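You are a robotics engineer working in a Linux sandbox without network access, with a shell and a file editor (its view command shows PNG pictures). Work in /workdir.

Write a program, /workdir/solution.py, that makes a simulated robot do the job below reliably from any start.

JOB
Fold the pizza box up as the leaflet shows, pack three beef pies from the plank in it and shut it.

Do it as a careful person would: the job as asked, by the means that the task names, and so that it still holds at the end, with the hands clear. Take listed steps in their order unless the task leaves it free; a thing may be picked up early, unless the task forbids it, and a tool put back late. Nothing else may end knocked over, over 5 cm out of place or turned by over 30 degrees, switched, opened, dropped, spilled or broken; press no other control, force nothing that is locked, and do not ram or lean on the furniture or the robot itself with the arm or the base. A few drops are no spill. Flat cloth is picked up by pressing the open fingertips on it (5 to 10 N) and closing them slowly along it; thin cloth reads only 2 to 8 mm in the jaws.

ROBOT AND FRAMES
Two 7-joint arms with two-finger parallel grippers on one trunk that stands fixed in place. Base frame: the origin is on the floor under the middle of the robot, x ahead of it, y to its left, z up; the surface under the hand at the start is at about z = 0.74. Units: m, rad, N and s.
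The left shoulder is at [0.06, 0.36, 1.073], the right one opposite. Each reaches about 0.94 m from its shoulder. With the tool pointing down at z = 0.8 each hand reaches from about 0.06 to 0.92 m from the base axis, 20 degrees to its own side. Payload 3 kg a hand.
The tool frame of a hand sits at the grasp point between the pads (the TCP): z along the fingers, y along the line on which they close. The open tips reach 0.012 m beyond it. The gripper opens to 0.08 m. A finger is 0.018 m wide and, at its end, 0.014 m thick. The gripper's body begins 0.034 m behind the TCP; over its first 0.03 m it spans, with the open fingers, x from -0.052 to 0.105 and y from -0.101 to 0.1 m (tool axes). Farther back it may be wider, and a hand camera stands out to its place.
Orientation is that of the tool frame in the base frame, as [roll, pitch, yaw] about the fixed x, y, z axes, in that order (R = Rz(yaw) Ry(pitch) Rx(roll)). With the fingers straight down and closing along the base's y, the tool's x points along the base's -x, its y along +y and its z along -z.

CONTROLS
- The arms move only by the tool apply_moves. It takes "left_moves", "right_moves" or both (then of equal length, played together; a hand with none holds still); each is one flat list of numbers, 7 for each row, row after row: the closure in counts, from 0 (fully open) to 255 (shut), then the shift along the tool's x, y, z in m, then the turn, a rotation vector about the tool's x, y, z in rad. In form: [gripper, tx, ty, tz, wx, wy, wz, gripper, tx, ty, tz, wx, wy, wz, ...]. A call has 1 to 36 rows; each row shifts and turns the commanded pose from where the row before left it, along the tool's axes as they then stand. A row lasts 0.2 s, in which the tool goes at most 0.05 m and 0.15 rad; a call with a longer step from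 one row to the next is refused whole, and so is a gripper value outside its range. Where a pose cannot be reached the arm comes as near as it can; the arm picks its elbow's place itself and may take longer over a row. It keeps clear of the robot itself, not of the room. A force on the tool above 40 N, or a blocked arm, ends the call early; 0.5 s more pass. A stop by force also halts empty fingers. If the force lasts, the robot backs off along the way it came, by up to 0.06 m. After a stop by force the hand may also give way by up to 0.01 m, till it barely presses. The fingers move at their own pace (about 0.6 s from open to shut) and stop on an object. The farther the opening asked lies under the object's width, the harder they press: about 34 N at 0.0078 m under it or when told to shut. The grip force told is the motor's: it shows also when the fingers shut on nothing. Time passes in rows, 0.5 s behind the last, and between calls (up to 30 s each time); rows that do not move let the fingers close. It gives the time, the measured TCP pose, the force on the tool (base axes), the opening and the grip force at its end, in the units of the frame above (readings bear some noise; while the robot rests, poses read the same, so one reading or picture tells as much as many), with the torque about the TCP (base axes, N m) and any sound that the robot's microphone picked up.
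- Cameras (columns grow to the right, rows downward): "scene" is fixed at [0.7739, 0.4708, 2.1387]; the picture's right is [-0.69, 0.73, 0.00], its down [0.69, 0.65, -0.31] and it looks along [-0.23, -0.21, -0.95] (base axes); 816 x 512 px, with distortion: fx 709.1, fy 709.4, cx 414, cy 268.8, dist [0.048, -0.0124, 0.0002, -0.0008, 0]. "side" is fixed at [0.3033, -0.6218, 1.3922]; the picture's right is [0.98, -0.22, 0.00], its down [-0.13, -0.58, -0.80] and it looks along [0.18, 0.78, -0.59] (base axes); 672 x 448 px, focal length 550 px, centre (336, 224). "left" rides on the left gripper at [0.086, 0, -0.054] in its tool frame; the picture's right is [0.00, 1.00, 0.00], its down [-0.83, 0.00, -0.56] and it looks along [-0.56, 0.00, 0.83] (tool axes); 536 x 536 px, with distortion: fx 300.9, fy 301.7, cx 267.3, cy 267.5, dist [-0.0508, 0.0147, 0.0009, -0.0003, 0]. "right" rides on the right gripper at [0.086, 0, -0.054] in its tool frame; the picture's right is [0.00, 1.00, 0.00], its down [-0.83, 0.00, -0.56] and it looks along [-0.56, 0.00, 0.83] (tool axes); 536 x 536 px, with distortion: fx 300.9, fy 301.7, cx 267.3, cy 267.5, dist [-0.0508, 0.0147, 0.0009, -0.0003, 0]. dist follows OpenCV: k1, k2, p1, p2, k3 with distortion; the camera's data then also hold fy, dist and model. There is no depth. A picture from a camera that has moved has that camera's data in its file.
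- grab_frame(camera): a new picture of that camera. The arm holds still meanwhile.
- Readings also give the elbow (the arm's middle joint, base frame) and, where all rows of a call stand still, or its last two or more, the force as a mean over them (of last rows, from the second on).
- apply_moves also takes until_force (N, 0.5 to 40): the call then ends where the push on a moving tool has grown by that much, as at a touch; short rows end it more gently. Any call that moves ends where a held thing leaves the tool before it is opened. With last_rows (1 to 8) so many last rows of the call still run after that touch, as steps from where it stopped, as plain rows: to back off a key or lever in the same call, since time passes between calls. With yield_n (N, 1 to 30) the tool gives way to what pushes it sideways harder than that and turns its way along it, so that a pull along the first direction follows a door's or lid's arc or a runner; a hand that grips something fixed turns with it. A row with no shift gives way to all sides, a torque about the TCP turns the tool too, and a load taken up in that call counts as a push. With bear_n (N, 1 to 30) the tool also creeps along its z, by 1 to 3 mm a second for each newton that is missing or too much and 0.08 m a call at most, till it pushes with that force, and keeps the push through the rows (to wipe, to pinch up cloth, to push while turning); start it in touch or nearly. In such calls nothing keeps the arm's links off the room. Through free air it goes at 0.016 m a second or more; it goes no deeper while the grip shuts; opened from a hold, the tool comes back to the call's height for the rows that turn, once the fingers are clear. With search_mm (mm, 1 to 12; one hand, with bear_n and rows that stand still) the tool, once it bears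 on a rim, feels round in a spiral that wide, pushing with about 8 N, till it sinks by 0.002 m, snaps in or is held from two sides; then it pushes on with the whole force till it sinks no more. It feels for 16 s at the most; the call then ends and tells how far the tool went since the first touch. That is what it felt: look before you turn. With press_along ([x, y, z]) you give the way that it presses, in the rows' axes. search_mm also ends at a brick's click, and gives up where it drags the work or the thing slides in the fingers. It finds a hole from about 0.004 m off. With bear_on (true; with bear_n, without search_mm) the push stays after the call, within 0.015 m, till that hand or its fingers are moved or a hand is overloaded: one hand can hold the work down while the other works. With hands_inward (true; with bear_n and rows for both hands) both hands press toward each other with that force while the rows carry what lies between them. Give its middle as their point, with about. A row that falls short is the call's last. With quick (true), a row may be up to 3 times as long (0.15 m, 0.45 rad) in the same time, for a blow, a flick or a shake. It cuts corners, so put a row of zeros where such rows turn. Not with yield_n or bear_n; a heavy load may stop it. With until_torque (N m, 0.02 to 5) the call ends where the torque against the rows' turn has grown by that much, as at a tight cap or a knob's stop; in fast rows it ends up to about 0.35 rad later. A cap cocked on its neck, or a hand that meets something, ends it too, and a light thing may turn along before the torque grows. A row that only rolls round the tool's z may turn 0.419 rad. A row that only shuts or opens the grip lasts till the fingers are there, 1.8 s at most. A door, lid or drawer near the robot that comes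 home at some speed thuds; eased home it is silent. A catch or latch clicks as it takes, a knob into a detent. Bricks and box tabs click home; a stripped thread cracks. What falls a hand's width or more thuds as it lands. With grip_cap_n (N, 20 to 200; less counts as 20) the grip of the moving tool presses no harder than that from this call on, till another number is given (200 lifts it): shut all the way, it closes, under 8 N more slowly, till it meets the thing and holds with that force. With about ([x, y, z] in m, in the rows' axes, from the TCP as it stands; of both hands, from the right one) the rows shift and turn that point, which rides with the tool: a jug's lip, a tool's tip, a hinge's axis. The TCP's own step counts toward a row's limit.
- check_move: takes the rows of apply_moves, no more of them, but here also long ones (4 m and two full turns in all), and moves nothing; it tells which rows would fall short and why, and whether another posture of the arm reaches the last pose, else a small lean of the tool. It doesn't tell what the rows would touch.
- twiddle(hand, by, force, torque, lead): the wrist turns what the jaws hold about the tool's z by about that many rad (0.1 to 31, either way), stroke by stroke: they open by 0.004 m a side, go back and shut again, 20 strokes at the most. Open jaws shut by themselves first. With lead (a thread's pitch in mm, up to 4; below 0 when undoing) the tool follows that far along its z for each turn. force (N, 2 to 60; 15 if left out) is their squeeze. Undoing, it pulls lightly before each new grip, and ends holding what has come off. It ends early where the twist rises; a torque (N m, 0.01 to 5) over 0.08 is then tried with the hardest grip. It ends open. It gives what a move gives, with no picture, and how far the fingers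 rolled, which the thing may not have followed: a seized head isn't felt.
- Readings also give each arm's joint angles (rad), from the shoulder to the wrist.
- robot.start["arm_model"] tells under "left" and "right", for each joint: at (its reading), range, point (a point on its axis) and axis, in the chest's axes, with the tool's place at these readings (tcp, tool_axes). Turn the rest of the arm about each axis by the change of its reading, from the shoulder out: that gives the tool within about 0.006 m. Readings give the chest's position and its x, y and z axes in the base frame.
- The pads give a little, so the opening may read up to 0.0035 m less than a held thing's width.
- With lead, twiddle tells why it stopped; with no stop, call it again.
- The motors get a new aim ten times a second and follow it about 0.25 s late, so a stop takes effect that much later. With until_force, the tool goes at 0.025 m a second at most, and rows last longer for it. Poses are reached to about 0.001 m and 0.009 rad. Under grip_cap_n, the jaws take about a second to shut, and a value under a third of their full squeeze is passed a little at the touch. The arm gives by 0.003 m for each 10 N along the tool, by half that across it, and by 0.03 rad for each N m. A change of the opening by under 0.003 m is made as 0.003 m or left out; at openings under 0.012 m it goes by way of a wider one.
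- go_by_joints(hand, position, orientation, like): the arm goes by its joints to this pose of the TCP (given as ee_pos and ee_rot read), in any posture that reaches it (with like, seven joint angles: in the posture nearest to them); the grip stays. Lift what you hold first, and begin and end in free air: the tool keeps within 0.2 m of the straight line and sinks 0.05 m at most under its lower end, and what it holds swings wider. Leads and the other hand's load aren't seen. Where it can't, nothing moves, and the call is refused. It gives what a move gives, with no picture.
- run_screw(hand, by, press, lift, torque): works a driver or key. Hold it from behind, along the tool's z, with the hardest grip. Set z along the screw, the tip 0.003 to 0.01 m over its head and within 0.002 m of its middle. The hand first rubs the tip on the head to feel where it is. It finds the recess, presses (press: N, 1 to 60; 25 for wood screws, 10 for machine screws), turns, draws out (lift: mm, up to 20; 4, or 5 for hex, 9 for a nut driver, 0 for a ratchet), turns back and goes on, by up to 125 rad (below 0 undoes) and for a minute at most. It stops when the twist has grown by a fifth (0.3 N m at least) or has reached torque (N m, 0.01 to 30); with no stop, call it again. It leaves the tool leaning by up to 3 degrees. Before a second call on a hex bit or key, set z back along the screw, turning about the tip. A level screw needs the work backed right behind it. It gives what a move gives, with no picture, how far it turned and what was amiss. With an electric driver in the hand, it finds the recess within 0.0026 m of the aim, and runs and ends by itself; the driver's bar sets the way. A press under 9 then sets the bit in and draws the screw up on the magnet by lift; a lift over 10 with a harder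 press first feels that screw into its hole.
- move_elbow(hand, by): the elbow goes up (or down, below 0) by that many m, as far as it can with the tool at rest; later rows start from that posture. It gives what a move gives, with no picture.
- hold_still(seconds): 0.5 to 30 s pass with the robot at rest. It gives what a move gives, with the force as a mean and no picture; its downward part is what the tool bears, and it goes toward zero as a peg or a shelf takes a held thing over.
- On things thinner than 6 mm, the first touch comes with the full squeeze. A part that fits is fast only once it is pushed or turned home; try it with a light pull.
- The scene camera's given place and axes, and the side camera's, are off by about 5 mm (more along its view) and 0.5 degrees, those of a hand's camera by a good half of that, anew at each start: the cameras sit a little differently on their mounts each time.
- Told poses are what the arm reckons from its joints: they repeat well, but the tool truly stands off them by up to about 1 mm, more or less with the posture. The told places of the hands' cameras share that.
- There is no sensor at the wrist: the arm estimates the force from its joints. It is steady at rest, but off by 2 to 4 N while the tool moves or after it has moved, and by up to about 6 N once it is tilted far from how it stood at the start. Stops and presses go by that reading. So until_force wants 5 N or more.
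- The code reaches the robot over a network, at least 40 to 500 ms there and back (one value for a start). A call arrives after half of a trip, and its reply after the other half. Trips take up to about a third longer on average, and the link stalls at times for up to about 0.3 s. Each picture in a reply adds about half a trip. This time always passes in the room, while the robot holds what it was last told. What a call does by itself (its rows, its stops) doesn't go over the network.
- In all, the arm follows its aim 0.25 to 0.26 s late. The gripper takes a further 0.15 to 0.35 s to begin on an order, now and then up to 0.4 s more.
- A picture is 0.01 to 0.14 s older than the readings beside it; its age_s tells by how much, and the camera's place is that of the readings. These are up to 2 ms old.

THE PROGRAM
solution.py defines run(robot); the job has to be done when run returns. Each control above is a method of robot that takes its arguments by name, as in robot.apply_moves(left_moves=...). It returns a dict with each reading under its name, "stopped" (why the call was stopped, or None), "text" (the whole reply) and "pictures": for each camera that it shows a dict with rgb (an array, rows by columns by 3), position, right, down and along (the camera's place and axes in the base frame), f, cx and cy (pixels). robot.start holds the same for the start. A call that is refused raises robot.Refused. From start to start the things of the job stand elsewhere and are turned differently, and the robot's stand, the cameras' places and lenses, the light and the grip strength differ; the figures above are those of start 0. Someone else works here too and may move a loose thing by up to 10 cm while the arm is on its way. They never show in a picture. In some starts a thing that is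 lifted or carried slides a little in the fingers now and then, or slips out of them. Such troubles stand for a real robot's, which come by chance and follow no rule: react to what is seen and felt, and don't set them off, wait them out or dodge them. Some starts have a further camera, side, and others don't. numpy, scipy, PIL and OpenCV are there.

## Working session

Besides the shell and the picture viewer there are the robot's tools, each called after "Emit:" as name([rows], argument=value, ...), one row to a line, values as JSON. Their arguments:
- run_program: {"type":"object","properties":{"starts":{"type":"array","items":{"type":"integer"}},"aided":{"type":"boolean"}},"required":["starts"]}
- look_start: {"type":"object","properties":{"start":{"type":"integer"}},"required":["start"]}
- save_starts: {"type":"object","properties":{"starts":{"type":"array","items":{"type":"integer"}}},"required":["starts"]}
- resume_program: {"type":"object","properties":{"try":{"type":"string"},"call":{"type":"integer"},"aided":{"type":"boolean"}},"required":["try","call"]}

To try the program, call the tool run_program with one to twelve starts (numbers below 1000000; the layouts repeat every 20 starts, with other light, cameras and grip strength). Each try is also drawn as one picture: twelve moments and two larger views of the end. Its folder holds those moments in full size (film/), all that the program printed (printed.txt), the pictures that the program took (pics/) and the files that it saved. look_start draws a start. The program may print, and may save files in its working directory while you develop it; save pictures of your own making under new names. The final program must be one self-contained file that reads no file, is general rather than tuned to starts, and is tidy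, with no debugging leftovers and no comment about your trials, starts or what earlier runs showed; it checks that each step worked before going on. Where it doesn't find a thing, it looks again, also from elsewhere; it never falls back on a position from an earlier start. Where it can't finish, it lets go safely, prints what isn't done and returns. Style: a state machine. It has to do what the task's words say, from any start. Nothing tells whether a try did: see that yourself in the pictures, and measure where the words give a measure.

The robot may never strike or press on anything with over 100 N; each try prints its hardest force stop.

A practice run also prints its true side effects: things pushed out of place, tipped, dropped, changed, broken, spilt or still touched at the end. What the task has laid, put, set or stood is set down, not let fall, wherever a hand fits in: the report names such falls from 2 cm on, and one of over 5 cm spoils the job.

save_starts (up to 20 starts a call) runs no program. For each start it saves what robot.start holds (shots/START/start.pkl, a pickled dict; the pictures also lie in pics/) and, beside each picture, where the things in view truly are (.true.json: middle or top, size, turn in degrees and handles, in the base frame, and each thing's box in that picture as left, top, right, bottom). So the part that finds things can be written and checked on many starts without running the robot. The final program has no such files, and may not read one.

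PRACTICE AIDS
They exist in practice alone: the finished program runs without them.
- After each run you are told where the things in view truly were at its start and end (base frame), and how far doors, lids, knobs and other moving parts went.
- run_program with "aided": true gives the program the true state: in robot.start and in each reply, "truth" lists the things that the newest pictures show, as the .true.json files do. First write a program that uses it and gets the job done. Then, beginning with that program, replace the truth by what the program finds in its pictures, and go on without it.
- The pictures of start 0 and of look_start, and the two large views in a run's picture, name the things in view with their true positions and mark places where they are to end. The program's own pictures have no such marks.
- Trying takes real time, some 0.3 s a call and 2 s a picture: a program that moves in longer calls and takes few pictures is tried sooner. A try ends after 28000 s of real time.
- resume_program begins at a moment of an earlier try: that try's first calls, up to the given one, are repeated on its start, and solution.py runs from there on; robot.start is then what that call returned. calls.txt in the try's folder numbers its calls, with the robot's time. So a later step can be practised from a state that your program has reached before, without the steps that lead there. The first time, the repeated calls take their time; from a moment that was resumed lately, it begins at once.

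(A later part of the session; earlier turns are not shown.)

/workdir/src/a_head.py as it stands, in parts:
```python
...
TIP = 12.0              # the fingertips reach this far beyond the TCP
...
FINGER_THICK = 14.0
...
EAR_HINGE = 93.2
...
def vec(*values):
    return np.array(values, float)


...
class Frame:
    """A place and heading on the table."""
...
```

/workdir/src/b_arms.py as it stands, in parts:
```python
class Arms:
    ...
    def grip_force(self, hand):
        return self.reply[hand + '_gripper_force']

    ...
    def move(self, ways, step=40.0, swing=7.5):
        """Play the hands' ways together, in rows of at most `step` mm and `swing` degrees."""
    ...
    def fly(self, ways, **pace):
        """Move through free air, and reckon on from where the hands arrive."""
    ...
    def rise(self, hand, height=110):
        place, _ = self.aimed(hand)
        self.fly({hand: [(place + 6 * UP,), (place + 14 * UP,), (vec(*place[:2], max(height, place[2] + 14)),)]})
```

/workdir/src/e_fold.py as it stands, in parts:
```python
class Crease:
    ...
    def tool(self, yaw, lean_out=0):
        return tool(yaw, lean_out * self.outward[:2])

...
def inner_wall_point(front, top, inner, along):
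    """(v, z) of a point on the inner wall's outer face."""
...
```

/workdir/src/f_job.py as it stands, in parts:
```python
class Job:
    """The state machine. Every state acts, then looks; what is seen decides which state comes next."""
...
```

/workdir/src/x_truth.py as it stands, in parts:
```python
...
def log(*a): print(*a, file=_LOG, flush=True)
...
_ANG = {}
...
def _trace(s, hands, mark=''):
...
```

```bash
cd /workdir; cat src/f_job.py src/x_truth.py; cat dev/mk2.sh dev/last.sh dev/x2.py
```

```text
class Job:
    """The state machine. Every state acts, then looks; what is seen decides which state comes next."""

    TRIES = {'pack': 8}
    WORK_Y = -20.0
    SLOTS = ((36, 24, 0), (-36, 24, 0), (0, -38, -90))      # u, v and the hand's yaw for each pie

    def __init__(self, robot):
        self.arms = Arms(robot)
        self.eyes = Eyes(robot)
        self.folder = Folder(self.arms)
        self.box = None
        self.work_x = None
        self.tabs_home = False
        self.pies = []

    def run(self):
        state, tries = 'find', {}
        while state != 'done':
            tries[state] = tries.get(state, 0) + 1
            if tries[state] > self.TRIES.get(state, 3):
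                self.let_go()
                print(f'Not finished: the step "{state}" did not succeed, and the steps after it are not done.')
                return
            try:
                getattr(self, state)()
            except Trouble as trouble:
                print(f'{state}: {trouble}')
                self.let_go()
            state = self.next_state(state)
        print('The box is folded, packed and shut.')

    def next_state(self, last):
        if self.box is None:
            return 'find'
        self.look(last)
        angle = self.box.angle

        def all_over(least, ending):
            return all(value >= least for name, value in angle.items() if name.endswith(ending))

        if not self.tabs_home:
            if not all_over(10, 'side') and not self.in_place():
                return 'place'
            if not all_over(60 if all_over(40, 'back ear') else 68, 'side'):
                return 'sides'
            if not all_over(75, 'back ear'):
                return 'back_ears'
            if not all_over(75, 'front ear'):
                return 'front_ears'
            return 'front' if angle['front'] < 28 else 'roll'
        if angle['lid'] > 65 and angle['back'] > 80:
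            return 'done' if angle['lid'] > 86.5 else 'press'
        if not all_over(35, 'wing'):
            return 'wings'
        if angle['flap'] < 94:
            return 'flap'
        if angle['back'] < 30:
            return 'lid_off_table' if angle['back'] + angle['lid'] < 5.5 else 'lid_up'
        return 'pack' if len(self.packed()) < 3 else 'shut'

    def view_from_above(self, left_v=80, right_v=-250, height=230):
        arms = self.arms
        goal = {'left': (vec(-30, left_v, height), tool(-15), 80), 'right': (vec(-30, right_v, height), tool(15), 80)}
        arms.fly({hand: [(vec(*arms.aimed(hand)[0][:2], max(height - 60, arms.aimed(hand)[0][2])),), goal[hand]]
                  for hand in HANDS})
        arms.lift_elbows()
        return [self.eyes.picture(hand) for hand in HANDS]

    def look(self, after):
        high = self.box.angle['back'] > 25 or after in ('lid_up', 'shut')
        views = self.view_from_above(height=300 if high else 230)
        self.box = self.eyes.track(self.box, views, after)
        self.arms.frame = self.box.frame
        self.pies = self.eyes.pies(views, self.box, self.pies)

    def let_go(self):
        arms = self.arms
        for step in (arms.back_out, lambda: arms.rise('left', 150), lambda: arms.rise('right', 150)):
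            try:
                step()
            except Trouble as trouble:
                print(f'letting go: {trouble}')

    def find(self):
        self.arms.frame = Frame(480, 40, 0)
        views = self.view_from_above(160, -160, 260)
        self.box = self.eyes.find(views)
        self.arms.frame = self.box.frame
        for left, right in (((0, 120, 200, -90), (0, -260, 200, 0)), ((-20, 150, 170, 40), (0, -240, 200, 90)),
                            ((-30, 80, 280, -15), (-20, -250, 170, -40))):
            self.arms.fly({hand: (vec(*pose[:3]), tool(pose[3])) for hand, pose in zip(HANDS, (left, right))})
            views += [self.eyes.picture(hand) for hand in HANDS]
        self.box = self.eyes.calibrate(self.box, views)
        self.pies = self.eyes.pies(views, self.box, [])

    def work_place(self):
        """Square to the robot, as near as the table allows, and clear of the pies' plank."""
        x = self.work_x or 435
        y = min([self.WORK_Y] + [pie[1] - 300 for pie in self.pies if abs(pie[0] - x) < 150])
        return Frame(x, max(y, -50), 0)

    def in_place(self):
        here, goal = self.box.frame, self.work_place()
        return self.work_x and np.abs(here.origin - goal.origin).max() < 12 and abs(here.heading) < 3

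    def table_reaches(self, x):
        """Feel with a fingertip, beside the card, whether the table's top reaches to x."""
        arms = self.arms
        spots = [vec(x, y, TABLE_Z) for y in (0, 50, -50, 100, -100, 150, -150, -200, -250, -300)]
        free = [spot for spot, (u, v, _) in zip(spots, self.box.frame.from_base(spots)) if abs(u) > 165 or not -390 < v < 225]
        if not free:
            return True
        arms.frame = Frame(x, free[0][1], 0)
        hand, other, away = ('left', 'right', -300) if free[0][1] >= 0 else ('right', 'left', 300)
        arms.fly({hand: (vec(0, 0, 120), tool(0), 0), other: (vec(130, away, 200), tool(0))})
        arms.fly({hand: [(vec(0, 0, TIP + 10),), (vec(0, 0, TIP + 4),)]})
        arms.move({hand: [(vec(0, 0, TIP - 4),)] * 2}, step=2.5)
        found = arms.give(hand)[2] > 2
        arms.rise(hand, 60)
        arms.frame = self.box.frame
        return found

    def place(self):
        """Slide the flat card to where both arms can work on it."""
        if self.work_x is None:
            found_x = self.box.frame.origin[0]
            self.work_x = next((x for x in np.arange(np.clip(found_x + 20, 405, 435), 560, 30)
                                if x > found_x - 45 or self.table_reaches(x - 115)), 560)
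            self.look('feel')
        self.folder.slide(self.work_place())
        self.box.frame = self.arms.frame

    def sides(self):
        self.folder.fold_sides(self.box.angle)

    def ears(self, end):
        self.folder.fold_ears(end, [s for s in SIDE if self.box.angle[f'{SIDE[s]} {END[end]} ear'] < 75])

    def back_ears(self):
        self.ears(-1)

    def front_ears(self):
        self.ears(1)

    def front(self):
        self.folder.raise_front(self.box.angle['front'] + self.box.angle['inner'])

    def roll(self):
        self.tabs_home = self.folder.roll_front(self.box.angle)

    def wings(self):
        self.folder.fold_wings(self.box.angle)

    def flap(self):
        self.folder.fold_flap(self.box.angle['flap'])

    def lid_off_table(self):
        self.folder.start_lid(self.box.angle['flap'])

    def lid_up(self):
        self.folder.raise_lid(self.box.angle['back'] + self.box.angle['lid'])

    def packed(self):
        return [pie for pie in self.pies if np.abs(self.box.frame.from_base(pie)[:2]).max() < 70]

    def pack(self):
        arms, frame = self.arms, self.box.frame
        packed = [frame.from_base(pie) for pie in self.packed()]
        loose = [p for p in map(frame.from_base, self.pies) if np.abs(p[:2]).max() >= 70]
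        if not loose:
            views = self.view_from_above(330, -250, 260)
            self.pies = self.eyes.pies(views, self.box, self.pies)
            return
        pie = min(loose, key=lambda p: p[1])
        others = [p - pie for p in loose if p is not pie]
        yaw = max((0, -30, 30, -60, 60, -90), key=lambda a: -max(
            [0.5] + [abs(tool(a)[:, 1] @ gap) / np.linalg.norm(gap) for gap in others if np.linalg.norm(gap) < 130]))
        arms.fly({'left': (vec(*pie[:2], 130), tool(yaw), 76)})
        arms.lift_elbows()
        pie = frame.from_base(self.eyes.pie_near(self.eyes.picture('left'), frame.to_base(pie)))
        bottom = pie[2] - 14
        arms.fly({'left': [(vec(*pie[:2], 90),), (vec(*pie[:2], bottom + 40),)]})
        arms.move({'left': (vec(*pie[:2], bottom + 18),)}, step=10)
        arms.grip('left', 46.5)
        if arms.grip_force('left') < 1.5:
            raise Trouble('no pie between the fingers')
        u, v, yaw = max(self.SLOTS, key=lambda slot: min([56] + [np.linalg.norm(p[:2] - slot[:2]) for p in packed]))
        arms.move({'left': [(vec(*pie[:2], bottom + 28),), (vec(*pie[:2], 80),), (vec(u, v, 80), tool(yaw)),
                            (vec(u, v, 32),), (vec(u, v, 26),), (vec(u, v, CARD + 18),)]}, step=30)
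        arms.grip('left', 64)
        arms.rise('left', 120)
        self.pies = [p for p in self.pies if np.linalg.norm(p - frame.to_base(pie)) > 40] + [frame.to_base((u, v, 17))]

    def shut(self):
        self.folder.shut_lid(self.box.angle)

    def press(self):
        self.folder.press_lid()


def run(robot):
    Job(robot).run()
# ---------------- development only: perception from the truth, logs and data
import pickle
np.set_printoptions(precision=1, suppress=True, linewidth=200)
_LOG = open('log.txt', 'w')
def log(*a): print(*a, file=_LOG, flush=True)
NAMES = {'left side':'far side','right side':'near side','left front ear':'far front ear','right front ear':'near front ear','left back ear':'far back ear','right back ear':'near back ear','front wall':'front','wall top':'top','inner wall':'inner','back wall':'back','lid':'lid','left lid wing':'far wing','right lid wing':'near wing','lid flap':'flap'}
SHORT = {'far side':'fS','near side':'nS','far front ear':'fFe','near front ear':'nFe','far back ear':'fBe','near back ear':'nBe','far wing':'fW','near wing':'nW'}
def show(angle, prev=None): return ' '.join('%s=%.0f'%(SHORT.get(k,k),v) for k,v in angle.items() if abs(v-(prev or {}).get(k,0))>1.5)
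class TBox:
    def __init__(s, frame, angle): s.frame, s.angle = frame, dict(angle)
_ANG = {}
def true_state(things, old=None):
    T = {t['name'].replace('pizza box ',''): t for t in things}
    angle = dict(old.angle) if old else {k: 0.0 for k in NAMES.values()}
    angle.update(_ANG); angle.update({NAMES[k]: t['now'] for k, t in T.items() if k in NAMES})
    _ANG.update(angle)
    if 'pizza box' not in T: return TBox(old.frame if old else None, angle)
    t = T['pizza box']; th = (t['yaw']+360) % 360-180; A = [(0,0)]; P = [t['centre'][:2]]
    ref = {'left side':(91.5,0),'right side':(-91.5,0),'back wall':(0,-96.5),'front wall':(0,96.5)}
    if abs(angle['back']) < 1:
        ref['lid'] = (0,-144.8)
        if abs(angle['lid']) < 1: ref.update({'left lid wing':(87.1,-236.3),'right lid wing':(-87.1,-236.3),'lid flap':(0,-328)})
    for k, q in ref.items():
        if k in T: A.append(q); P.append(T[k]['pivot'][:2])
    A = np.array(A,float); P = np.array(P)*1000
    if len(A) > 3:
        a = A-A.mean(0); p = P-P.mean(0); th = np.degrees(np.arctan2((a[:,0]*p[:,1]-a[:,1]*p[:,0]).sum(), (a*p).sum()))
    return TBox(Frame(*(P.mean(0)-turn((0,0,th))[:2,:2]@A.mean(0)), th), angle)
def true_pies(things):
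    out = []
    for t in things:
        if t['name'] == 'beef pie' and all(np.linalg.norm(vec(*t['centre'])*1000-p) > 10 for p in out): out.append(vec(*t['centre'])*1000)
    return out
DATA = []; _NOW = [0]
class TruthEyes:
    def __init__(s, robot): s.robot = robot; s.n = 0; s.state = None
    def picture(s, camera):
        r = s.robot.grab_frame(camera=camera); v = dict(r['pictures'][camera], truth=r['truth'], name=camera, n=s.n, time=_NOW[0]); s.n += 1
        return v
    def _things(s, views): return [t for v in views for t in v['truth']]
    def _save(s, tag, views, old):
        st = s.state
        DATA.append(dict(tag=tag, views=[{k: x for k, x in v.items() if k != 'rgb'} for v in views], pose=(*st.frame.origin[:2], st.frame.heading), angle=dict(st.angle), pies=true_pies(s._things(views))))
        pickle.dump(DATA, open('data.pkl', 'wb'))
        log('%-13s t=%.0f box %.0f %.0f %.1f' % (tag, views[-1]['time'], *st.frame.origin[:2], st.frame.heading), show(st.angle, old and old.angle))
    def track(s, box, views, tag):
        views = views+[s.picture(c) for c in ('scene', 'side') if c in s.robot.start['pictures']]
        old = s.state; s.state = true_state(s._things(views), old); s._save(tag, views, old); return TBox(s.state.frame, s.state.angle)
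    def find(s, views): return s.track(None, views, 'first')
    def calibrate(s, box, views): return s.track(box, views, 'calib')
    def pies(s, views, box, known):
        new = true_pies(s._things(views))
        return new+[p for p in known if all(np.linalg.norm(p-q) > 40 for q in new)][:3-len(new)]
    def pie_near(s, view, p):
        s._save('pie', [view], s.state); return min(true_pies(view['truth']), key=lambda q: np.linalg.norm(q-p))
def _swivel(s, h):
    d = s.measured(h)[0][:2]-SHOULDER[h]; e = 1000*vec(*s.reply[h+'_elbow'][:2])-SHOULDER[h]
    return (d[0]*e[1]-d[1]*e[0])/np.linalg.norm(d)
_TRACE = open('trace.txt', 'w'); _take0 = Arms._take; _play0 = Arms._play
def _trace(s, hands, mark=''):
    import sys
    _NOW[0] = s.reply['time']; f = sys._getframe(1); names = []
    while f: names.append(f.f_code.co_name); f = f.f_back
    who = '/'.join([n for n in names if n not in ('_trace','_play','move','fly','run','<module>','_run_code','_run_module_code','run_path','_run_module_as_main','<genexpr>')][:2])
    ang = {NAMES[k]: t['now'] for t in s.reply.get('truth', []) for k in [t['name'].replace('pizza box ','')] if k in NAMES}
    _ANG.update(ang); prev = getattr(s, '_ang', {}); ch = show(ang, prev); s._ang = {**prev, **{k: v for k, v in ang.items() if abs(v-prev.get(k,0)) > 1.5}}
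    line = '%s%.0f %s '%(mark, s.reply['time'], who)+' '.join('%s%s e%s F%s w%.0f'%(h[0], s.place(h).round(0), s.give(h), (s.frame.axes.T@vec(*s.reply[h+'_contact_force'])).round(0), s.width(h)) for h in hands)+' elb %.0f %.0f '%(_swivel(s,'left'), _swivel(s,'right'))+ch
    line = line.replace('. ',' ').replace('.]',']').replace('[ ','[').replace('[ ','[').replace('  ',' ').replace('  ',' ')
    print(line, file=_TRACE, flush=True); return line
def _play(s, chains):
    try: _play0(s, chains)
    except Trouble:
        log(_trace(s, chains, 'STOP ')); log('   ', (s.reply['stopped'] or '')[:110], *_extra(s)); raise
    _trace(s, chains)
    if _extra(s): log('  NOTE t=%.0f'%s.reply['time'], *_extra(s))
def _extra(s): return [l[:200] for l in s.reply['text'].split('\n') if l.strip() and not l.startswith(('left_','right_','time','chest','stop','hardest')) and 'joints allow' not in l]
Arms._play = _play
_let_go0 = Job.let_go
def _let_go(s):
    import sys
    log('  TROUBLE', str(sys.exc_info()[1])[:80]); _let_go0(s); s._troubles = getattr(s, '_troubles', 0)+1
    if s._troubles >= MAX_TROUBLES: raise SystemExit
Job.let_go = _let_go
MAX_TROUBLES = 3
_run0 = run
def run(robot):
    try: _run0(robot)
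    except SystemExit: pass
#!/bin/bash
cd /workdir; cat src/a_head.py src/b_arms.py src/e_fold.py src/f_job.py src/x_truth.py > solution.py; echo "Eyes = TruthEyes" >> solution.py; [ -n "$1" ] && cat $1 >> solution.py; python -m py_compile solution.py
#!/bin/bash
# prints the logs of the newest batch of runs
n=$(ls /workdir/runs | sort -V | tail -1 | cut -d_ -f1); date
for d in $(ls -d /workdir/runs/${n}_* | sort -V); do echo "== $d"; cut -c1-${1:-250} $d/log.txt | tail -${2:-200}; tail -4 $d/printed.txt | cut -c1-200; done
def run(robot):
    job = Job(robot); arms = job.arms; eyes = job.eyes; F = job.folder
    arms.frame = Frame(412, -20, -0.3)
    T = {t['name']: t for c in ('left','right','side','scene') for t in eyes.picture(c)['truth']}
    log(_trace(arms, HANDS))
    for k, t in T.items():
        if 'pizza' in k: log(k, t['centre'], t.get('tilt'), t.get('now'), t.get('pivot'), t.get('axis'))
```

```bash
cd /workdir; for s in 11 15; do echo == $s; grep -n roll_front runs/060_start$s/trace.txt | cut -c1-210 | head -24; done; ls runs/060_start11 runs/060_start11/film
```

```text
== 11
84:220 roll_front/roll l[0 216 141] e[0 1.1 0.6] F[1 -1 -1] w25 r[0 -92 137] e[0.1 1.6 0.3] F[-1 -0 1] w80 elb 40 -38 
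85:222 roll_front/roll r[0 -93 66] e[0.3 0.1 0.1] F[-1 0 1] w80 elb 39 -48 
86:226 roll_front/roll r[1 -93 53] e[1.4 0.4 9.7] F[-8 -1 21] w58 elb 39 -49 fBe=92 nBe=92 fS=87 nS=89
87:227 roll_front/roll l[-0 191 73] e[-0.4 0.4 -0.5] F[1 -1 2] w25 elb 57 -49 
88:231 roll_front/roll l[0 89 72] e[0.2 1 1.6] F[-1 5 4] w24 elb 62 -49 top=23 inner=62 front=91
89:234 roll_front/roll l[1 85 42] e[0.7 -0.5 3.8] F[2 -1 6] w26 elb 64 -49 top=78 inner=65 fFe=93
90:236 roll_front/roll l[0 85 25] e[0.3 -0.3 1.9] F[-1 1 3] w28 elb 64 -49 inner=68 front=89 top=86 fFe=90 fS=89
91:238 rise/roll_front r[-0 -94 110] e[-0 -0.9 -0.2] F[-1 0 0] w62 elb 64 -43 nBe=90 fBe=91
92:STOP 241 roll_front/roll l[0 94 24] e[0 0 0] F[2 -1 -1] w12 elb 64 -43 inner=107 top=72
97:255 roll_front/roll l[0 215 140] e[0.1 0.3 0.1] F[2 0 0] w25 r[-1 -93 137] e[-0.7 0.6 -0.2] F[-1 -0 1] w80 elb 31 -39 
98:256 roll_front/roll r[0 -93 67] e[0.3 0.7 0.7] F[-1 1 2] w80 elb 31 -50 
99:260 roll_front/roll r[-0 -93 52] e[-0 0.6 9 ] F[-7 -1 23] w62 elb 31 -52 nS=92 top=48 fS=92 inner=61 front=51
100:STOP 262 roll_front/roll l[0 127 61] e[0 0 0] F[3 1 4] w25 elb 57 -50 top=56 inner=68 front=48
105:275 roll_front/roll l[-1 216 139] e[-1.3 0.8 -0.9] F[1 -1 -0] w25 r[-1 -92 138] e[-0.7 1.1 0.8] F[-2 -2 0] w80 elb 30 -41 
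106:276 roll_front/roll r[-1 -93 66] e[-0.6 -0 0.4] F[-0 1 0] w80 elb 30 -50 
107:280 roll_front/roll r[1 -92 51] e[1.4 1.6 8.3] F[-6 -0 20] w58 elb 30 -51 fBe=93 nBe=92 fS=90 nS=92
108:282 roll_front/roll l[-1 140 69] e[-0.9 0.8 -0.5] F[3 1 -0] w25 elb 54 -51 
109:284 roll_front/roll l[1 89 71] e[0.9 0.3 0.8] F[0 1 1] w25 elb 55 -51 front=51
110:STOP 287 roll_front/roll l[1 84 62] e[0 0 0] F[1 0 5] w25 elb 53 -51 inner=67 top=55
== 15
61:179 roll_front/roll l[-0 215 139] e[-0.5 -0.1 -0.6] F[0 2 -1] w25 r[-0 -93 138] e[-0.2 0.3 0.7] F[-0 -0 -0] w80 elb -18 -1 
62:180 roll_front/roll r[1 -93 66] e[0.6 -0.3 -0.2] F[-1 -1 1] w80 elb -19 -9 
63:184 roll_front/roll r[1 -92 52] e[0.9 0.9 9 ] F[-5 0 23] w58 elb -19 -9 fBe=93 nBe=94 fS=88 nS=89
64:185 roll_front/roll l[-0 189 74] e[-0.2 -0.4 0.1] F[1 1 -0] w25 elb 37 -9 
65:189 roll_front/roll l[1 89 71] e[0.6 0.9 1.1] F[-1 7 3] w24 elb 57 -9 top=17 inner=69 front=91
66:192 roll_front/roll l[1 85 40] e[0.6 -0.2 1.8] F[0 2 5] w25 elb 65 -9 inner=130 top=15
67:194 roll_front/roll l[-0 84 24] e[-0.5 -1.4 0.9] F[1 -0 1] w28 elb 66 -9 inner=135 fBe=96 nBe=96
68:196 rise/roll_front r[-1 -93 110] e[-1 -0.1 -0.4] F[1 -0 -0] w62 elb 66 -5 nBe=91 fBe=91
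69:200 roll_front/roll l[0 93 23] e[0.3 -0.1 0.1] F[1 1 -0] w9 elb 65 -5 inner=122 top=57 fS=90
70:202 roll_front/roll l[0 93 23] e[0.4 -0.3 3.9] F[-2 3 11] w9 elb 65 -5 
71:203 roll_front/roll l[1 93 23] e[0.5 -0.4 7.8] F[-5 6 22] w9 elb 64 -5 inner=120 top=59
72:204 roll_front/roll l[1 93 22] e[0.6 -0.5 9.8] F[-5 6 25] w9 elb 64 -5 
73:205 roll_front/roll l[1 92 20] e[0.7 -0.9 9.9] F[-4 5 26] w9 elb 64 -5 
74:206 roll_front/roll l[1 92 20] e[0.8 -0.9 11.3] F[-5 6 31] w9 elb 64 -5 
75:208 roll_front/roll l[0 93 23] e[0.2 -0.5 -0.3] F[1 0 -1] w30 elb 64 -5 inner=108 front=88 top=43
76:209 roll_front/roll l[0 94 120] e[0.4 0.7 -0.5] F[1 1 -1] w31 elb 32 -5 inner=111 top=40
78:215 roll_front/roll l[-1 215 139] e[-1 0.2 -0.8] F[2 2 0] w25 r[0 -93 137] e[0.2 0.3 0.3] F[-1 -1 0] w80 elb -24 -3 
79:216 roll_front/roll r[-0 -94 66] e[-0.1 -1.1 -0.3] F[-2 -0 -0] w80 elb -25 -16 
80:221 roll_front/roll r[1 -91 51] e[1.2 2 8.2] F[-4 -0 20] w59 elb -25 -16 fBe=94 nBe=94 fS=90 nS=91
81:222 roll_front/roll l[-1 137 70] e[-0.6 -0.1 0.3] F[0 1 -0] w25 elb 44 -17 
82:224 roll_front/roll l[1 88 70] e[1 -0.1 0.4] F[1 2 -1] w25 elb 52 -17 top=33
83:STOP 227 roll_front/roll l[1 84 63] e[0 0 0] F[-1 1 6] w25 elb 51 -16 inner=87 top=35 nFe=89
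88:240 roll_front/roll l[0 214 141] e[0.2 -1 0.7] F[0 1 -0] w25 r[-0 -93 137] e[-0.3 0.5 0.3] F[-1 -0 1] w80 elb -22 -3 
89:241 roll_front/roll r[-0 -93 66] e[-0.3 -0.2 0.1] F[-2 0 0] w80 elb -22 -18 
runs/060_start11:
calls.txt
data.pkl
film
film.png
log.txt
pics
printed.txt
solution.py
trace.txt

runs/060_start11/film:
00_0s.png
01_18s.png
02_35s.png
03_55s.png
04_72s.png
05_102s.png
06_117s.png
07_149s.png
08_178s.png
09_217s.png
10_252s.png
11_294s.png
```

```bash
cd /workdir; head -3 runs/060_start15/calls.txt | cut -c1-200; awk '{print}' runs/060_start15/calls.txt | cut -c1-90 | sed -n 88,112p; echo; cut -c1-90 runs/060_start11/calls.txt | sed -n 122,140p; sed -n 52,60p runs/060_start15/trace.txt | cut -c1-200; cat runs/060_start15/log.txt | cut -c1-200
```

```text
1 3.2 s apply_moves
2 3.3 s grab_frame
3 3.5 s grab_frame
88 145.8 s apply_moves
89 145.9 s grab_frame
90 146.1 s grab_frame
91 146.2 s grab_frame
92 146.4 s grab_frame
93 149.2 s apply_moves
94 151.1 s apply_moves
95 152.9 s apply_moves
96 154.7 s apply_moves
97 156.7 s apply_moves
98 159.7 s apply_moves
99 160.7 s apply_moves
100 164.5 s apply_moves
101 168.1 s hold_still
102 170.1 s apply_moves
103 171.8 s apply_moves
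104 175.2 s apply_moves
105 175.2 s grab_frame
106 175.4 s grab_frame
107 175.6 s grab_frame
108 175.7 s grab_frame
109 178.6 s apply_moves
110 179.8 s apply_moves
111 184.0 s apply_moves
112 185.2 s apply_moves

122 206.6 s apply_moves
123 210.2 s hold_still
124 212.1 s apply_moves
125 213.7 s apply_moves
126 217.0 s apply_moves
127 217.1 s grab_frame
128 217.2 s grab_frame
129 217.3 s grab_frame
130 217.5 s grab_frame
131 220.5 s apply_moves
132 221.7 s apply_moves
133 225.9 s apply_moves
134 227.1 s apply_moves
135 231.0 s apply_moves
136 233.8 s apply_moves
137 236.2 s apply_moves
138 237.6 s apply_moves
139 241.1 s apply_moves
140 246.0 s apply_moves
153 press/raise_front r[1 -72 16] e[0.9 0.4 8.8] F[-7 -4 24] w20 elb -10 -37 
155 lift_edge/raise_front l[-1 210 15] e[-1 -0.5 -0.1] F[-0 2 -1] w20 elb 35 -37 
157 lift_edge/raise_front l[-0 204 15] e[-0.1 5.6 -1.1] F[1 16 -2] w20 elb 34 -37 
160 lift_edge/raise_front l[0 211 26] e[0.2 0.3 0.7] F[2 1 0] w20 elb 35 -37 inner=12
161 raise_front/front l[0 207 15] e[0.2 -0.3 0 ] F[2 1 1] w20 elb 35 -37 
164 raise_front/front l[1 90 87] e[0.8 0.7 1.5] F[3 3 3] w20 elb 38 -36 inner=64 top=16 front=66
170 raise_front/front l[-0 191 120] e[-0 0.5 0.4] F[1 1 -0] w20 elb 1 -36 inner=34 top=4 front=35
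172 rise/raise_front r[0 -73 110] e[0.1 -0.7 0 ] F[-1 -1 -1] w20 elb 1 -19 
175 view_from_above/look l[-29 80 230] e[1.4 0.1 0 ] F[0 2 -1] w80 r[-30 -250 230] e[0.4 0.3 -0.1] F[-1 0 -2] w80 elb -45 13 
first         t=3 box 387 90 5.2 
calib         t=16 box 387 90 5.2 
find          t=19 box 387 90 5.2 
feel          t=22 box 387 90 5.2 
place         t=39 box 408 -19 -0.2 
sides         t=69 box 409 -19 -0.0 fS=81 nS=80 fFe=-1
back_ears     t=108 box 409 -19 0.1 fS=73 nS=74 fBe=91 nBe=91
front_ears    t=146 box 409 -19 -0.0 fS=76 nS=76 fFe=90 nFe=91
front         t=175 box 410 -21 0.8 front=35 top=4 inner=34
  NOTE t=212 heard: thud
roll          t=212 box 404 2 -0.3 fS=82 nS=81 fFe=88 nFe=88 front=52 top=31 inner=78
STOP 227 roll_front/roll l[1 84 63] e[0 0 0] F[-1 1 6] w25 elb 51 -16 inner=87 top=35 nFe=89
    stopped in row 9 (left hand): the force on the tool passed its limit at 48 N (the readings are from after the 
  TROUBLE stopped in row 9 (left hand): the force on the tool passed its limit at 48 N (th
roll          t=237 box 405 2 -0.3 nFe=89 front=41 top=33
STOP 252 roll_front/roll l[1 85 62] e[0 0 0] F[2 3 6] w25 elb 53 -20 inner=86 top=36 front=53 fBe=96
    stopped in row 9 (left hand): the force on the tool passed its limit at 46 N (the readings are from after the 
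  TROUBLE stopped in row 9 (left hand): the force on the tool passed its limit at 46 N (th
roll          t=262 box 406 2 -0.3 fS=78 nS=78 front=43
  TROUBLE None
```

```bash
cd /workdir; cut -c1-60 runs/060_start15/calls.txt | sed -n 112,118p; cat > dev/x3.py <<'EOF'
def run(robot):
    job = Job(robot); arms = job.arms; eyes = job.eyes; F = job.folder
    t0 = robot.start['time']
    arms.frame = Frame(410, -21, 0.8)
    arms.opening['right'] = 62
    def L(tag=''):
        log(tag, _trace(arms, ['left'])[:150].replace('L/run','').replace('elb',''), '|', ' '.join('%.0f'%_ANG.get(k,0) for k in ('front','top','inner')), 'clicks', arms.clicks, 'gf %.0f'%arms.grip_force('left'))
    def leading(v, height): return vec(0, v + FINGER_THICK + 12.5, height + TIP), tool(0), 25
    def astride(opening, height, v=None): return [(vec(0, v or min(EAR_HINGE, 99 - opening / 2), height + TIP), None, opening)] * 3
    def mv(way, tag='', **k):
        try: arms.move({'left': way}, **k)
        except Trouble as t: log('TR', str(t)[:60])
        L(tag)
    if t0 < 186:
        arms.fly({'left': [leading(150, 110), leading(146, 56)]})
        for v, z in ((132,56),(120,59),(108,62),(98,63),(90,62),(84,61),(79,60),(74,58),(69,56),(64,53),(60,48),(59,40),(59,32),(59,26)):
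            mv([leading(v, z)], '%d,%d'%(v,z), step=6)
        mv(astride(28, 21) + astride(28, 16) + astride(28, 11))
    arms.rise('right')
    mv(astride(19, 11)); mv(astride(14, 11)); mv(astride(10, 11)*2)
    for h in (7, 4, 1, -2, -5):
        mv(astride(10, h), 'h%d'%h)
        if arms.clicks >= 2: break
    mv(astride(30, 11)); arms.fly({'left': (vec(0, EAR_HINGE, 120),)}); L()
EOF
dev/mk2.sh dev/x3.py
```

```text
112 185.2 s apply_moves
113 189.0 s apply_moves
114 191.8 s apply_moves
115 194.2 s apply_moves
116 196.2 s apply_moves
117 200.3 s apply_moves
118 201.6 s apply_moves
```

Emit:
resume_program(try="060_start15", call=111, aided=true)

```text
start 15: the program ran to its end; ended at 216 s after 27 calls; force stops 1, the hardest at 43 N; side effects: none; picture: runs/061_start15/film.png
truly, at the start (base frame, m): pizza box middle [0.387, 0.09, 0.741], turned -175.0 degrees; beef pie middle [0.513, 0.53, 0.766], turned -144.0 degrees; pizza box inside top [0.388, 0.088, 0.743], turned -175.0 degrees; beef pie middle [0.378, 0.388, 0.766], turned 136.0 degrees; beef pie middle [0.436, 0.467, 0.766], turned 176.0 degrees; plank middle [0.441, 0.463, 0.746], turned -44.0 degrees; pizza box left side middle [0.503, 0.101, 0.741], turned to 0.0 degrees (shut 90.0, open 0.0); pizza box left back ear middle [0.513, -0.019, 0.741], turned to 0.0 degrees (shut 90.0, open 0.0); pizza box left front ear middle [0.491, 0.222, 0.741], turned to -0.0 degrees (shut 90.0, open 0.0); pizza box back wall middle [0.398, -0.03, 0.741], turned to -0.0 degrees (shut 90.0, open 0.0); pizza box front wall middle [0.376, 0.21, 0.741], turned to -0.0 degrees (shut 90.0, open 0.0); pizza box wall top middle [0.374, 0.238, 0.741], turned to -0.0 degrees (shut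 90.0, open 0.0); pizza box inner wall middle [0.371, 0.264, 0.741], turned to 0.0 degrees (shut 90.0, open 0.0); box leaflet middle [0.692, -0.086, 0.873], turned -95.0 degrees; pizza box right side middle [0.272, 0.079, 0.741], turned to 0.0 degrees (shut 90.0, open 0.0); pizza box left lid wing middle [0.515, -0.139, 0.741], turned to 0.0 degrees (shut 90.0, open 0.0)
truly, at the end (base frame, m): pizza box middle [0.411, -0.087, 0.742], turned -179.0 degrees; beef pie middle [0.513, 0.53, 0.766], turned -144.0 degrees; pizza box inside top [0.411, -0.089, 0.743], turned -179.0 degrees; beef pie middle [0.378, 0.388, 0.766], turned 136.0 degrees; beef pie middle [0.436, 0.467, 0.766], turned 176.0 degrees; pizza box inner wall middle [0.408, 0.068, 0.775], turned to 62.8 degrees (shut 90.0, open 0.0); pizza box wall top middle [0.408, 0.06, 0.751], turned to 4.3 degrees (shut 90.0, open 0.0); pizza box front wall middle [0.409, 0.033, 0.746], turned to 10.8 degrees (shut 90.0, open 0.0); pizza box left back ear middle [0.481, -0.179, 0.769], turned to 90.9 degrees (shut 90.0, open 0.0); pizza box right back ear middle [0.344, -0.181, 0.77], turned to 91.2 degrees (shut 90.0, open 0.0); pizza box left side middle [0.506, -0.086, 0.765], turned to 81.4 degrees (shut 90.0, open 0.0); pizza box right front ear middle [0.343, 0.005, 0.77], turned to 89.9 degrees (shut 90.0, open 0.0); pizza box left front ear middle [0.476, 0.009, 0.77], turned to 87.2 degrees (shut 90.0, open 0.0); pizza box right side middle [0.316, -0.089, 0.765], turned to 80.7 degrees (shut 90.0, open 0.0); pizza box back wall middle [0.413, -0.208, 0.742], turned to -0.2 degrees (shut 90.0, open 0.0); pizza box lid middle [0.415, -0.323, 0.741], turned to 0.1 degrees (shut 90.0, open 0.0)
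truly, parts that move: pizza box left side turns from 90 (shut) to 0 (open) degrees: 0 at the start, 0 to 138.2 on the way, 81.4 at the end; pizza box left back ear turns from 90 (shut) to 0 (open) degrees: 0 at the start, -5.5 to 157.2 on the way, 90.9 at the end; pizza box left front ear turns from 90 (shut) to 0 (open) degrees: -0 at the start, -5.3 to 156.2 on the way, 87.2 at the end; pizza box back wall turns from 90 (shut) to 0 (open) degrees: -0 at the start, -0.6 to 0.3 on the way, -0.2 at the end; pizza box front wall turns from 90 (shut) to 0 (open) degrees: -0 at the start, -0.1 to 67.2 on the way, 10.8 at the end; pizza box wall top turns from 90 (shut) to 0 (open) degrees: -0 at the start, -0.3 to 15.6 on the way, 4.3 at the end; pizza box inner wall turns from 90 (shut) to 0 (open) degrees: 0 at the start, 0 to 107.3 on the way, 62.8 at the end; pizza box right side turns from 90 (shut) to 0 (open) degrees: 0 at the start, 0 to 137 on the way, 80.7 at the end
```

```bash
cd /workdir; dev/last.sh 200
```

```text
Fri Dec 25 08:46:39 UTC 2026
== /workdir/runs/061_start15
132,56 187 L/mv l[0 159 67] e[0.4 0.1 -1 ] F[2 4 2] w24  50 -10  | 8 13 83 clicks 0 gf 0
120,59 188 L/mv l[0 146 70] e[0.2 -0.9 -1.3] F[4 4 2] w25  50 -9  | 15 13 91 clicks 0 gf 0
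108,62 189 L/mv l[-0 134 73] e[-0 -0.2 -1.3] F[1 4 2] w25  51 -9  | 24 13 94 clicks 0 gf 0
98,63 190 L/mv l[-1 125 73] e[-0.8 0 -1.5] F[3 4 1] w25  51 -9  | 32 12 97 clicks 0 gf 0
90,62 191 L/mv l[-1 116 73] e[-0.7 -0.5 -1.3] F[0 2 1] w25  53 -9  | 39 12 99 clicks 0 gf 0
84,61 192 L/mv l[-1 111 72] e[-0.6 0 -1.2] F[2 3 1] w25  54 -9  | 44 12 100 clicks 0 gf 0
79,60 193 L/mv l[-1 105 71] e[-0.6 -0.1 -0.9] F[0 3 1] w25  55 -9  | 49 12 101 clicks 0 gf 0
74,58 194 L/mv l[-0 101 68] e[-0.5 0.1 -1.5] F[0 4 3] w24  57 -9  | 52 12 104 clicks 0 gf 0
69,56 194 L/mv l[-1 95 67] e[-0.8 -0.1 -0.5] F[2 3 2] w25  57 -9  | 56 12 104 clicks 0 gf 0
64,53 195 L/mv l[-0 91 64] e[-0.1 0.3 -0.6] F[1 4 3] w24  59 -9  | 58 12 107 clicks 0 gf 0
60,48 196 L/mv l[-0 87 63] e[-0.4 0.9 3.2] F[-2 8 15] w26  59 -9  | 61 12 107 clicks 0 gf 3
59,40 197 L/mv l[-0 87 63] e[-0.2 1.1 10.7] F[-5 11 34] w26  57 -10  | 61 13 107 clicks 0 gf 6
STOP 198 mv l[1 87 63] e[0 0 0] F[1 3 2] w25 elb 57 -10 inner=101 front=42 fBe=111 nBe=111 fFe=91
    stopped in row 2 (left hand): the force on the tool passed its limit at 43 N (the readings are from after the 
TR stopped in row 2 (left hand): the force on the tool passed i
59,32 198 L/mv l[1 87 63] e[0 0 0] F[1 3 2] w25  57 -10  | 42 11 101 clicks 0 gf 1
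59,26 200 L/mv l[-0 85 37] e[-0.2 -0.4 -0.7] F[1 2 -0] w25  64 -10  | 21 5 63 clicks 0 gf 0
 202 L/mv l[-1 85 23] e[-0.6 -0.4 0.3] F[2 2 2] w28  65 -10  | 10 5 73 clicks 0 gf 0
 205 L/mv l[-1 89 23] e[-0.6 -1 -0.3] F[0 2 0] w19  64 -6  | 10 4 67 clicks 0 gf 0
 206 L/mv l[-0 92 23] e[-0.3 -0.5 -0.3] F[2 1 0] w14  64 -6  | 10 5 65 clicks 0 gf 1
 208 L/mv l[-1 93 23] e[-0.7 -0.5 0.4] F[1 1 0] w10  64 -6  | 10 5 67 clicks 0 gf 0
h7 209 L/mv l[-1 93 19] e[-0.7 0.2 -0.1] F[2 2 1] w10  64 -6  | 5 6 71 clicks 0 gf 1
h4 210 L/mv l[-1 93 16] e[-0.8 0.2 0.4] F[2 2 1] w10  64 -6  | 2 6 74 clicks 0 gf 1
h1 211 L/mv l[-1 92 15] e[-0.5 -1.1 2 ] F[0 2 6] w10  64 -6  | 0 6 76 clicks 0 gf 1
h-2 213 L/mv l[-1 92 15] e[-0.5 -1.1 4.8] F[-2 5 13] w10  64 -6  | 0 6 76 clicks 0 gf 0
h-5 214 L/mv l[-1 92 15] e[-0.5 -1.2 7.6] F[-4 7 21] w10  65 -6  | -0 6 76 clicks 0 gf 0
 215 L/mv l[-0 84 23] e[-0.4 -0.4 -0.4] F[1 2 -1] w31  64 -5  | 10 4 64 clicks 0 gf 0
 216 L l[-1 93 119] e[0 0 0] F[1 -0 -0] w31  32 -5  | 11 4 63 clicks 0 gf 0
```

Emit:
resume_program(try="060_start15", call=115, aided=true)

```text
start 15: the program ran to its end; ended at 210 s after 11 calls; force stops 0; side effects: pz box front is still touched; pz box inner is still touched; picture: runs/062_start15/film.png
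truly, at the start (base frame, m): pizza box middle [0.387, 0.09, 0.741], turned -175.0 degrees; beef pie middle [0.513, 0.53, 0.766], turned -144.0 degrees; pizza box inside top [0.388, 0.088, 0.743], turned -175.0 degrees; beef pie middle [0.378, 0.388, 0.766], turned 136.0 degrees; beef pie middle [0.436, 0.467, 0.766], turned 176.0 degrees; plank middle [0.441, 0.463, 0.746], turned -44.0 degrees; pizza box left side middle [0.503, 0.101, 0.741], turned to 0.0 degrees (shut 90.0, open 0.0); pizza box left back ear middle [0.513, -0.019, 0.741], turned to 0.0 degrees (shut 90.0, open 0.0); pizza box left front ear middle [0.491, 0.222, 0.741], turned to -0.0 degrees (shut 90.0, open 0.0); pizza box back wall middle [0.398, -0.03, 0.741], turned to -0.0 degrees (shut 90.0, open 0.0); pizza box front wall middle [0.376, 0.21, 0.741], turned to -0.0 degrees (shut 90.0, open 0.0); pizza box wall top middle [0.374, 0.238, 0.741], turned to -0.0 degrees (shut 90.0, open 0.0); pizza box inner wall middle [0.371, 0.264, 0.741], turned to 0.0 degrees (shut 90.0, open 0.0); box leaflet middle [0.692, -0.086, 0.873], turned -95.0 degrees; pizza box right side middle [0.272, 0.079, 0.741], turned to 0.0 degrees (shut 90.0, open 0.0); pizza box left lid wing middle [0.515, -0.139, 0.741], turned to 0.0 degrees (shut 90.0, open 0.0)
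truly, at the end (base frame, m): pizza box middle [0.412, -0.005, 0.812], turned -179.0 degrees; beef pie middle [0.513, 0.53, 0.766], turned -144.0 degrees; pizza box inside top [0.412, -0.007, 0.813], turned -179.0 degrees; beef pie middle [0.378, 0.388, 0.766], turned 136.0 degrees; beef pie middle [0.436, 0.467, 0.766], turned 176.0 degrees; pizza box front wall middle [0.41, 0.083, 0.862], turned to 88.2 degrees (shut 90.0, open 0.0); pizza box inner wall middle [0.411, 0.065, 0.865], turned to 105.2 degrees (shut 90.0, open 0.0); pizza box wall top middle [0.411, 0.074, 0.887], turned to 44.9 degrees (shut 90.0, open 0.0); pizza box back wall middle [0.414, -0.121, 0.781], turned to 3.4 degrees (shut 90.0, open 0.0); pizza box right front ear middle [0.347, 0.077, 0.862], turned to 89.4 degrees (shut 90.0, open 0.0); pizza box left front ear middle [0.474, 0.08, 0.862], turned to 89.4 degrees (shut 90.0, open 0.0); pizza box right back ear middle [0.348, -0.103, 0.811], turned to 88.7 degrees (shut 90.0, open 0.0); pizza box left back ear middle [0.479, -0.1, 0.812], turned to 90.8 degrees (shut 90.0, open 0.0); pizza box right side middle [0.319, -0.013, 0.835], turned to 87.2 degrees (shut 90.0, open 0.0); pizza box left side middle [0.505, -0.01, 0.835], turned to 87.1 degrees (shut 90.0, open 0.0); pizza box lid middle [0.416, -0.235, 0.762], turned to 3.3 degrees (shut 90.0, open 0.0)
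truly, parts that move: pizza box left side turns from 90 (shut) to 0 (open) degrees: 0 at the start, 0 to 89.5 on the way, 87.1 at the end; pizza box left back ear turns from 90 (shut) to 0 (open) degrees: 0 at the start, 0 to 95.9 on the way, 90.8 at the end; pizza box left front ear turns from 90 (shut) to 0 (open) degrees: -0 at the start, -0 to 90.3 on the way, 89.4 at the end; pizza box back wall turns from 90 (shut) to 0 (open) degrees: -0 at the start, -2.8 to 3.4 on the way, 3.4 at the end; pizza box front wall turns from 90 (shut) to 0 (open) degrees: -0 at the start, -0 to 90.6 on the way, 88.2 at the end; pizza box wall top turns from 90 (shut) to 0 (open) degrees: -0 at the start, -0 to 69.2 on the way, 44.9 at the end; pizza box inner wall turns from 90 (shut) to 0 (open) degrees: 0 at the start, 0 to 134.7 on the way, 105.2 at the end; pizza box right side turns from 90 (shut) to 0 (open) degrees: 0 at the start, 0 to 89.8 on the way, 87.2 at the end
```

```bash
cd /workdir; dev/last.sh 200
```

```text
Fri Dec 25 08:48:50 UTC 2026
== /workdir/runs/062_start15
 198 L/mv l[0 91 22] e[0.4 1.9 -0.8] F[1 2 0] w23  64 -6  | 90 23 134 clicks 0 gf 26
 199 L/mv l[1 93 22] e[0.5 1.4 -0.8] F[1 1 0] w21  65 -6  | 91 30 132 clicks 0 gf 29
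 201 L/mv l[1 95 22] e[0.9 1.5 -0.9] F[1 1 -0] w11  65 -6  | 91 52 124 clicks 0 gf 11
h7 202 L/mv l[1 95 21] e[0.7 1.8 2 ] F[-0 3 7] w11  64 -6  | 91 55 122 clicks 0 gf 6
h4 204 L/mv l[1 95 20] e[1.1 1.8 4.2] F[-1 4 12] w10  64 -6  | 90 56 121 clicks 0 gf 6
h1 205 L/mv l[1 95 20] e[1.4 1.4 7 ] F[-2 9 22] w10  63 -6  | 90 57 120 clicks 0 gf 6
h-2 206 L/mv l[2 94 20] e[1.7 1.3 9.8] F[-2 8 24] w11  62 -6  | 90 62 115 clicks 0 gf 7
h-5 207 L/mv l[2 94 19] e[1.9 1 11.8] F[-4 9 34] w11  62 -6  | 90 69 108 clicks 0 gf 9
 209 L/mv l[1 86 22] e[0.8 1.6 -0.9] F[0 1 -1] w30  64 -6  | 88 47 104 clicks 0 gf 1
 210 L l[1 94 119] e[0 0 0] F[1 1 -2] w30  32 -6  | 88 45 105 clicks 0 gf 2
```

```bash
cd /workdir; cat > dev/x3.py <<'EOF'
def run(robot):
    job = Job(robot); arms = job.arms; eyes = job.eyes; F = job.folder
    t0 = robot.start['time']
    arms.frame, now = (Frame(410, -21, 0.8), vec(35,4,34)) if t0 < 200 else (Frame(*XY11), vec(*NOW11))
    arms.opening['right'] = 62
    def L(tag=''):
        log(tag, _trace(arms, ['left'])[:150].replace('L/run','').replace('L/mv','').split('elb')[0], '|', ' '.join('%.0f'%_ANG.get(k,0) for k in ('front','top','inner')), 'clicks', arms.clicks, 'gf %.0f'%arms.grip_force('left'))
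    def leading(v, height, w=23): return vec(0, v + FINGER_THICK + w/2, height + TIP), tool(0), w
    def astride(opening, height, v=None): return [(vec(0, v or min(EAR_HINGE, 99 - opening / 2), height + TIP), None, opening)] * 3
    def mv(way, tag='', **k):
        try: arms.move({'left': way}, **k)
        except Trouble as t: log('TR', str(t)[:60])
        L(tag)
    level = vec(90, now[1]+12, now[2]+12)
    arc = [inner_wall_point(*(now + k * (level - now)), 12) for k in (0, 0.2, 0.4, 0.6, 0.8, 1)]
    arms.fly({'left': [leading(arc[0][0] + 30, 110), leading(arc[0][0] + 22, arc[0][1]-3)]})
    for v, z in arc + [(80,59),(76,55.5),(72,50),(68,48),(65,47),(65,44),(66,40),(67,36),(68,32)]:
        mv([leading(v, z)], '%d,%d'%(v,z), step=6)
    mv(astride(17, 30)); mv(astride(17, 20)); mv(astride(17, 12))
    arms.rise('right')
    mv(astride(10, 11)*2)
    for h in (7, 4, 1, -2, -5):
        if arms.clicks >= 2: break
        mv(astride(10, h), 'h%d'%h)
    mv(astride(60, 14, 93)); arms.fly({'left': (vec(0, EAR_HINGE, 120),)}); L()
EOF
grep "^front " runs/060_start11/log.txt; dev/mk2.sh dev/x3.py
```

```text
front         t=217 box 558 -18 0.8 front=34 top=8 inner=31
```

Emit:
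resume_program(try="060_start15", call=111, aided=true)

```text
start 15: the program ran to its end; ended at 217 s after 28 calls; force stops 1, the hardest at 47 N; side effects: none; picture: runs/063_start15/film.png
truly, at the start (base frame, m): pizza box middle [0.387, 0.09, 0.741], turned -175.0 degrees; beef pie middle [0.513, 0.53, 0.766], turned -144.0 degrees; pizza box inside top [0.388, 0.088, 0.743], turned -175.0 degrees; beef pie middle [0.378, 0.388, 0.766], turned 136.0 degrees; beef pie middle [0.436, 0.467, 0.766], turned 176.0 degrees; plank middle [0.441, 0.463, 0.746], turned -44.0 degrees; pizza box left side middle [0.503, 0.101, 0.741], turned to 0.0 degrees (shut 90.0, open 0.0); pizza box left back ear middle [0.513, -0.019, 0.741], turned to 0.0 degrees (shut 90.0, open 0.0); pizza box left front ear middle [0.491, 0.222, 0.741], turned to -0.0 degrees (shut 90.0, open 0.0); pizza box back wall middle [0.398, -0.03, 0.741], turned to -0.0 degrees (shut 90.0, open 0.0); pizza box front wall middle [0.376, 0.21, 0.741], turned to -0.0 degrees (shut 90.0, open 0.0); pizza box wall top middle [0.374, 0.238, 0.741], turned to -0.0 degrees (shut 90.0, open 0.0); pizza box inner wall middle [0.371, 0.264, 0.741], turned to 0.0 degrees (shut 90.0, open 0.0); box leaflet middle [0.692, -0.086, 0.873], turned -95.0 degrees; pizza box right side middle [0.272, 0.079, 0.741], turned to 0.0 degrees (shut 90.0, open 0.0); pizza box left lid wing middle [0.515, -0.139, 0.741], turned to 0.0 degrees (shut 90.0, open 0.0)
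truly, at the end (base frame, m): pizza box middle [0.411, -0.021, 0.742], turned -179.0 degrees; beef pie middle [0.513, 0.53, 0.766], turned -144.0 degrees; pizza box inside top [0.411, -0.022, 0.743], turned -179.0 degrees; beef pie middle [0.378, 0.388, 0.766], turned 136.0 degrees; beef pie middle [0.436, 0.467, 0.766], turned 176.0 degrees; pizza box wall top middle [0.41, 0.073, 0.791], turned to 70.0 degrees (shut 90.0, open 0.0); pizza box inner wall middle [0.41, 0.069, 0.768], turned to 107.4 degrees (shut 90.0, open 0.0); pizza box front wall middle [0.41, 0.076, 0.766], turned to 89.7 degrees (shut 90.0, open 0.0); pizza box left back ear middle [0.477, -0.113, 0.766], turned to 90.9 degrees (shut 90.0, open 0.0); pizza box right back ear middle [0.347, -0.114, 0.766], turned to 91.2 degrees (shut 90.0, open 0.0); pizza box back wall middle [0.412, -0.141, 0.742], turned to -0.1 degrees (shut 90.0, open 0.0); pizza box right front ear middle [0.347, 0.072, 0.766], turned to 89.8 degrees (shut 90.0, open 0.0); pizza box left front ear middle [0.473, 0.074, 0.766], turned to 89.8 degrees (shut 90.0, open 0.0); pizza box left side middle [0.503, -0.019, 0.766], turned to 88.3 degrees (shut 90.0, open 0.0); pizza box right side middle [0.319, -0.022, 0.766], turned to 88.3 degrees (shut 90.0, open 0.0); pizza box lid middle [0.414, -0.257, 0.741], turned to 0.1 degrees (shut 90.0, open 0.0)
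truly, parts that move: pizza box left side turns from 90 (shut) to 0 (open) degrees: 0 at the start, 0 to 89.6 on the way, 88.3 at the end; pizza box left back ear turns from 90 (shut) to 0 (open) degrees: 0 at the start, 0 to 96.3 on the way, 90.9 at the end; pizza box left front ear turns from 90 (shut) to 0 (open) degrees: -0 at the start, -0 to 107.8 on the way, 89.8 at the end; pizza box back wall turns from 90 (shut) to 0 (open) degrees: -0 at the start, -0.1 to 0.2 on the way, -0.1 at the end; pizza box front wall turns from 90 (shut) to 0 (open) degrees: -0 at the start, -0 to 91.3 on the way, 89.7 at the end; pizza box wall top turns from 90 (shut) to 0 (open) degrees: -0 at the start, -0 to 82.7 on the way, 70 at the end; pizza box inner wall turns from 90 (shut) to 0 (open) degrees: 0 at the start, 0 to 107.4 on the way, 107.4 at the end; pizza box right side turns from 90 (shut) to 0 (open) degrees: 0 at the start, 0 to 89.9 on the way, 88.3 at the end
```

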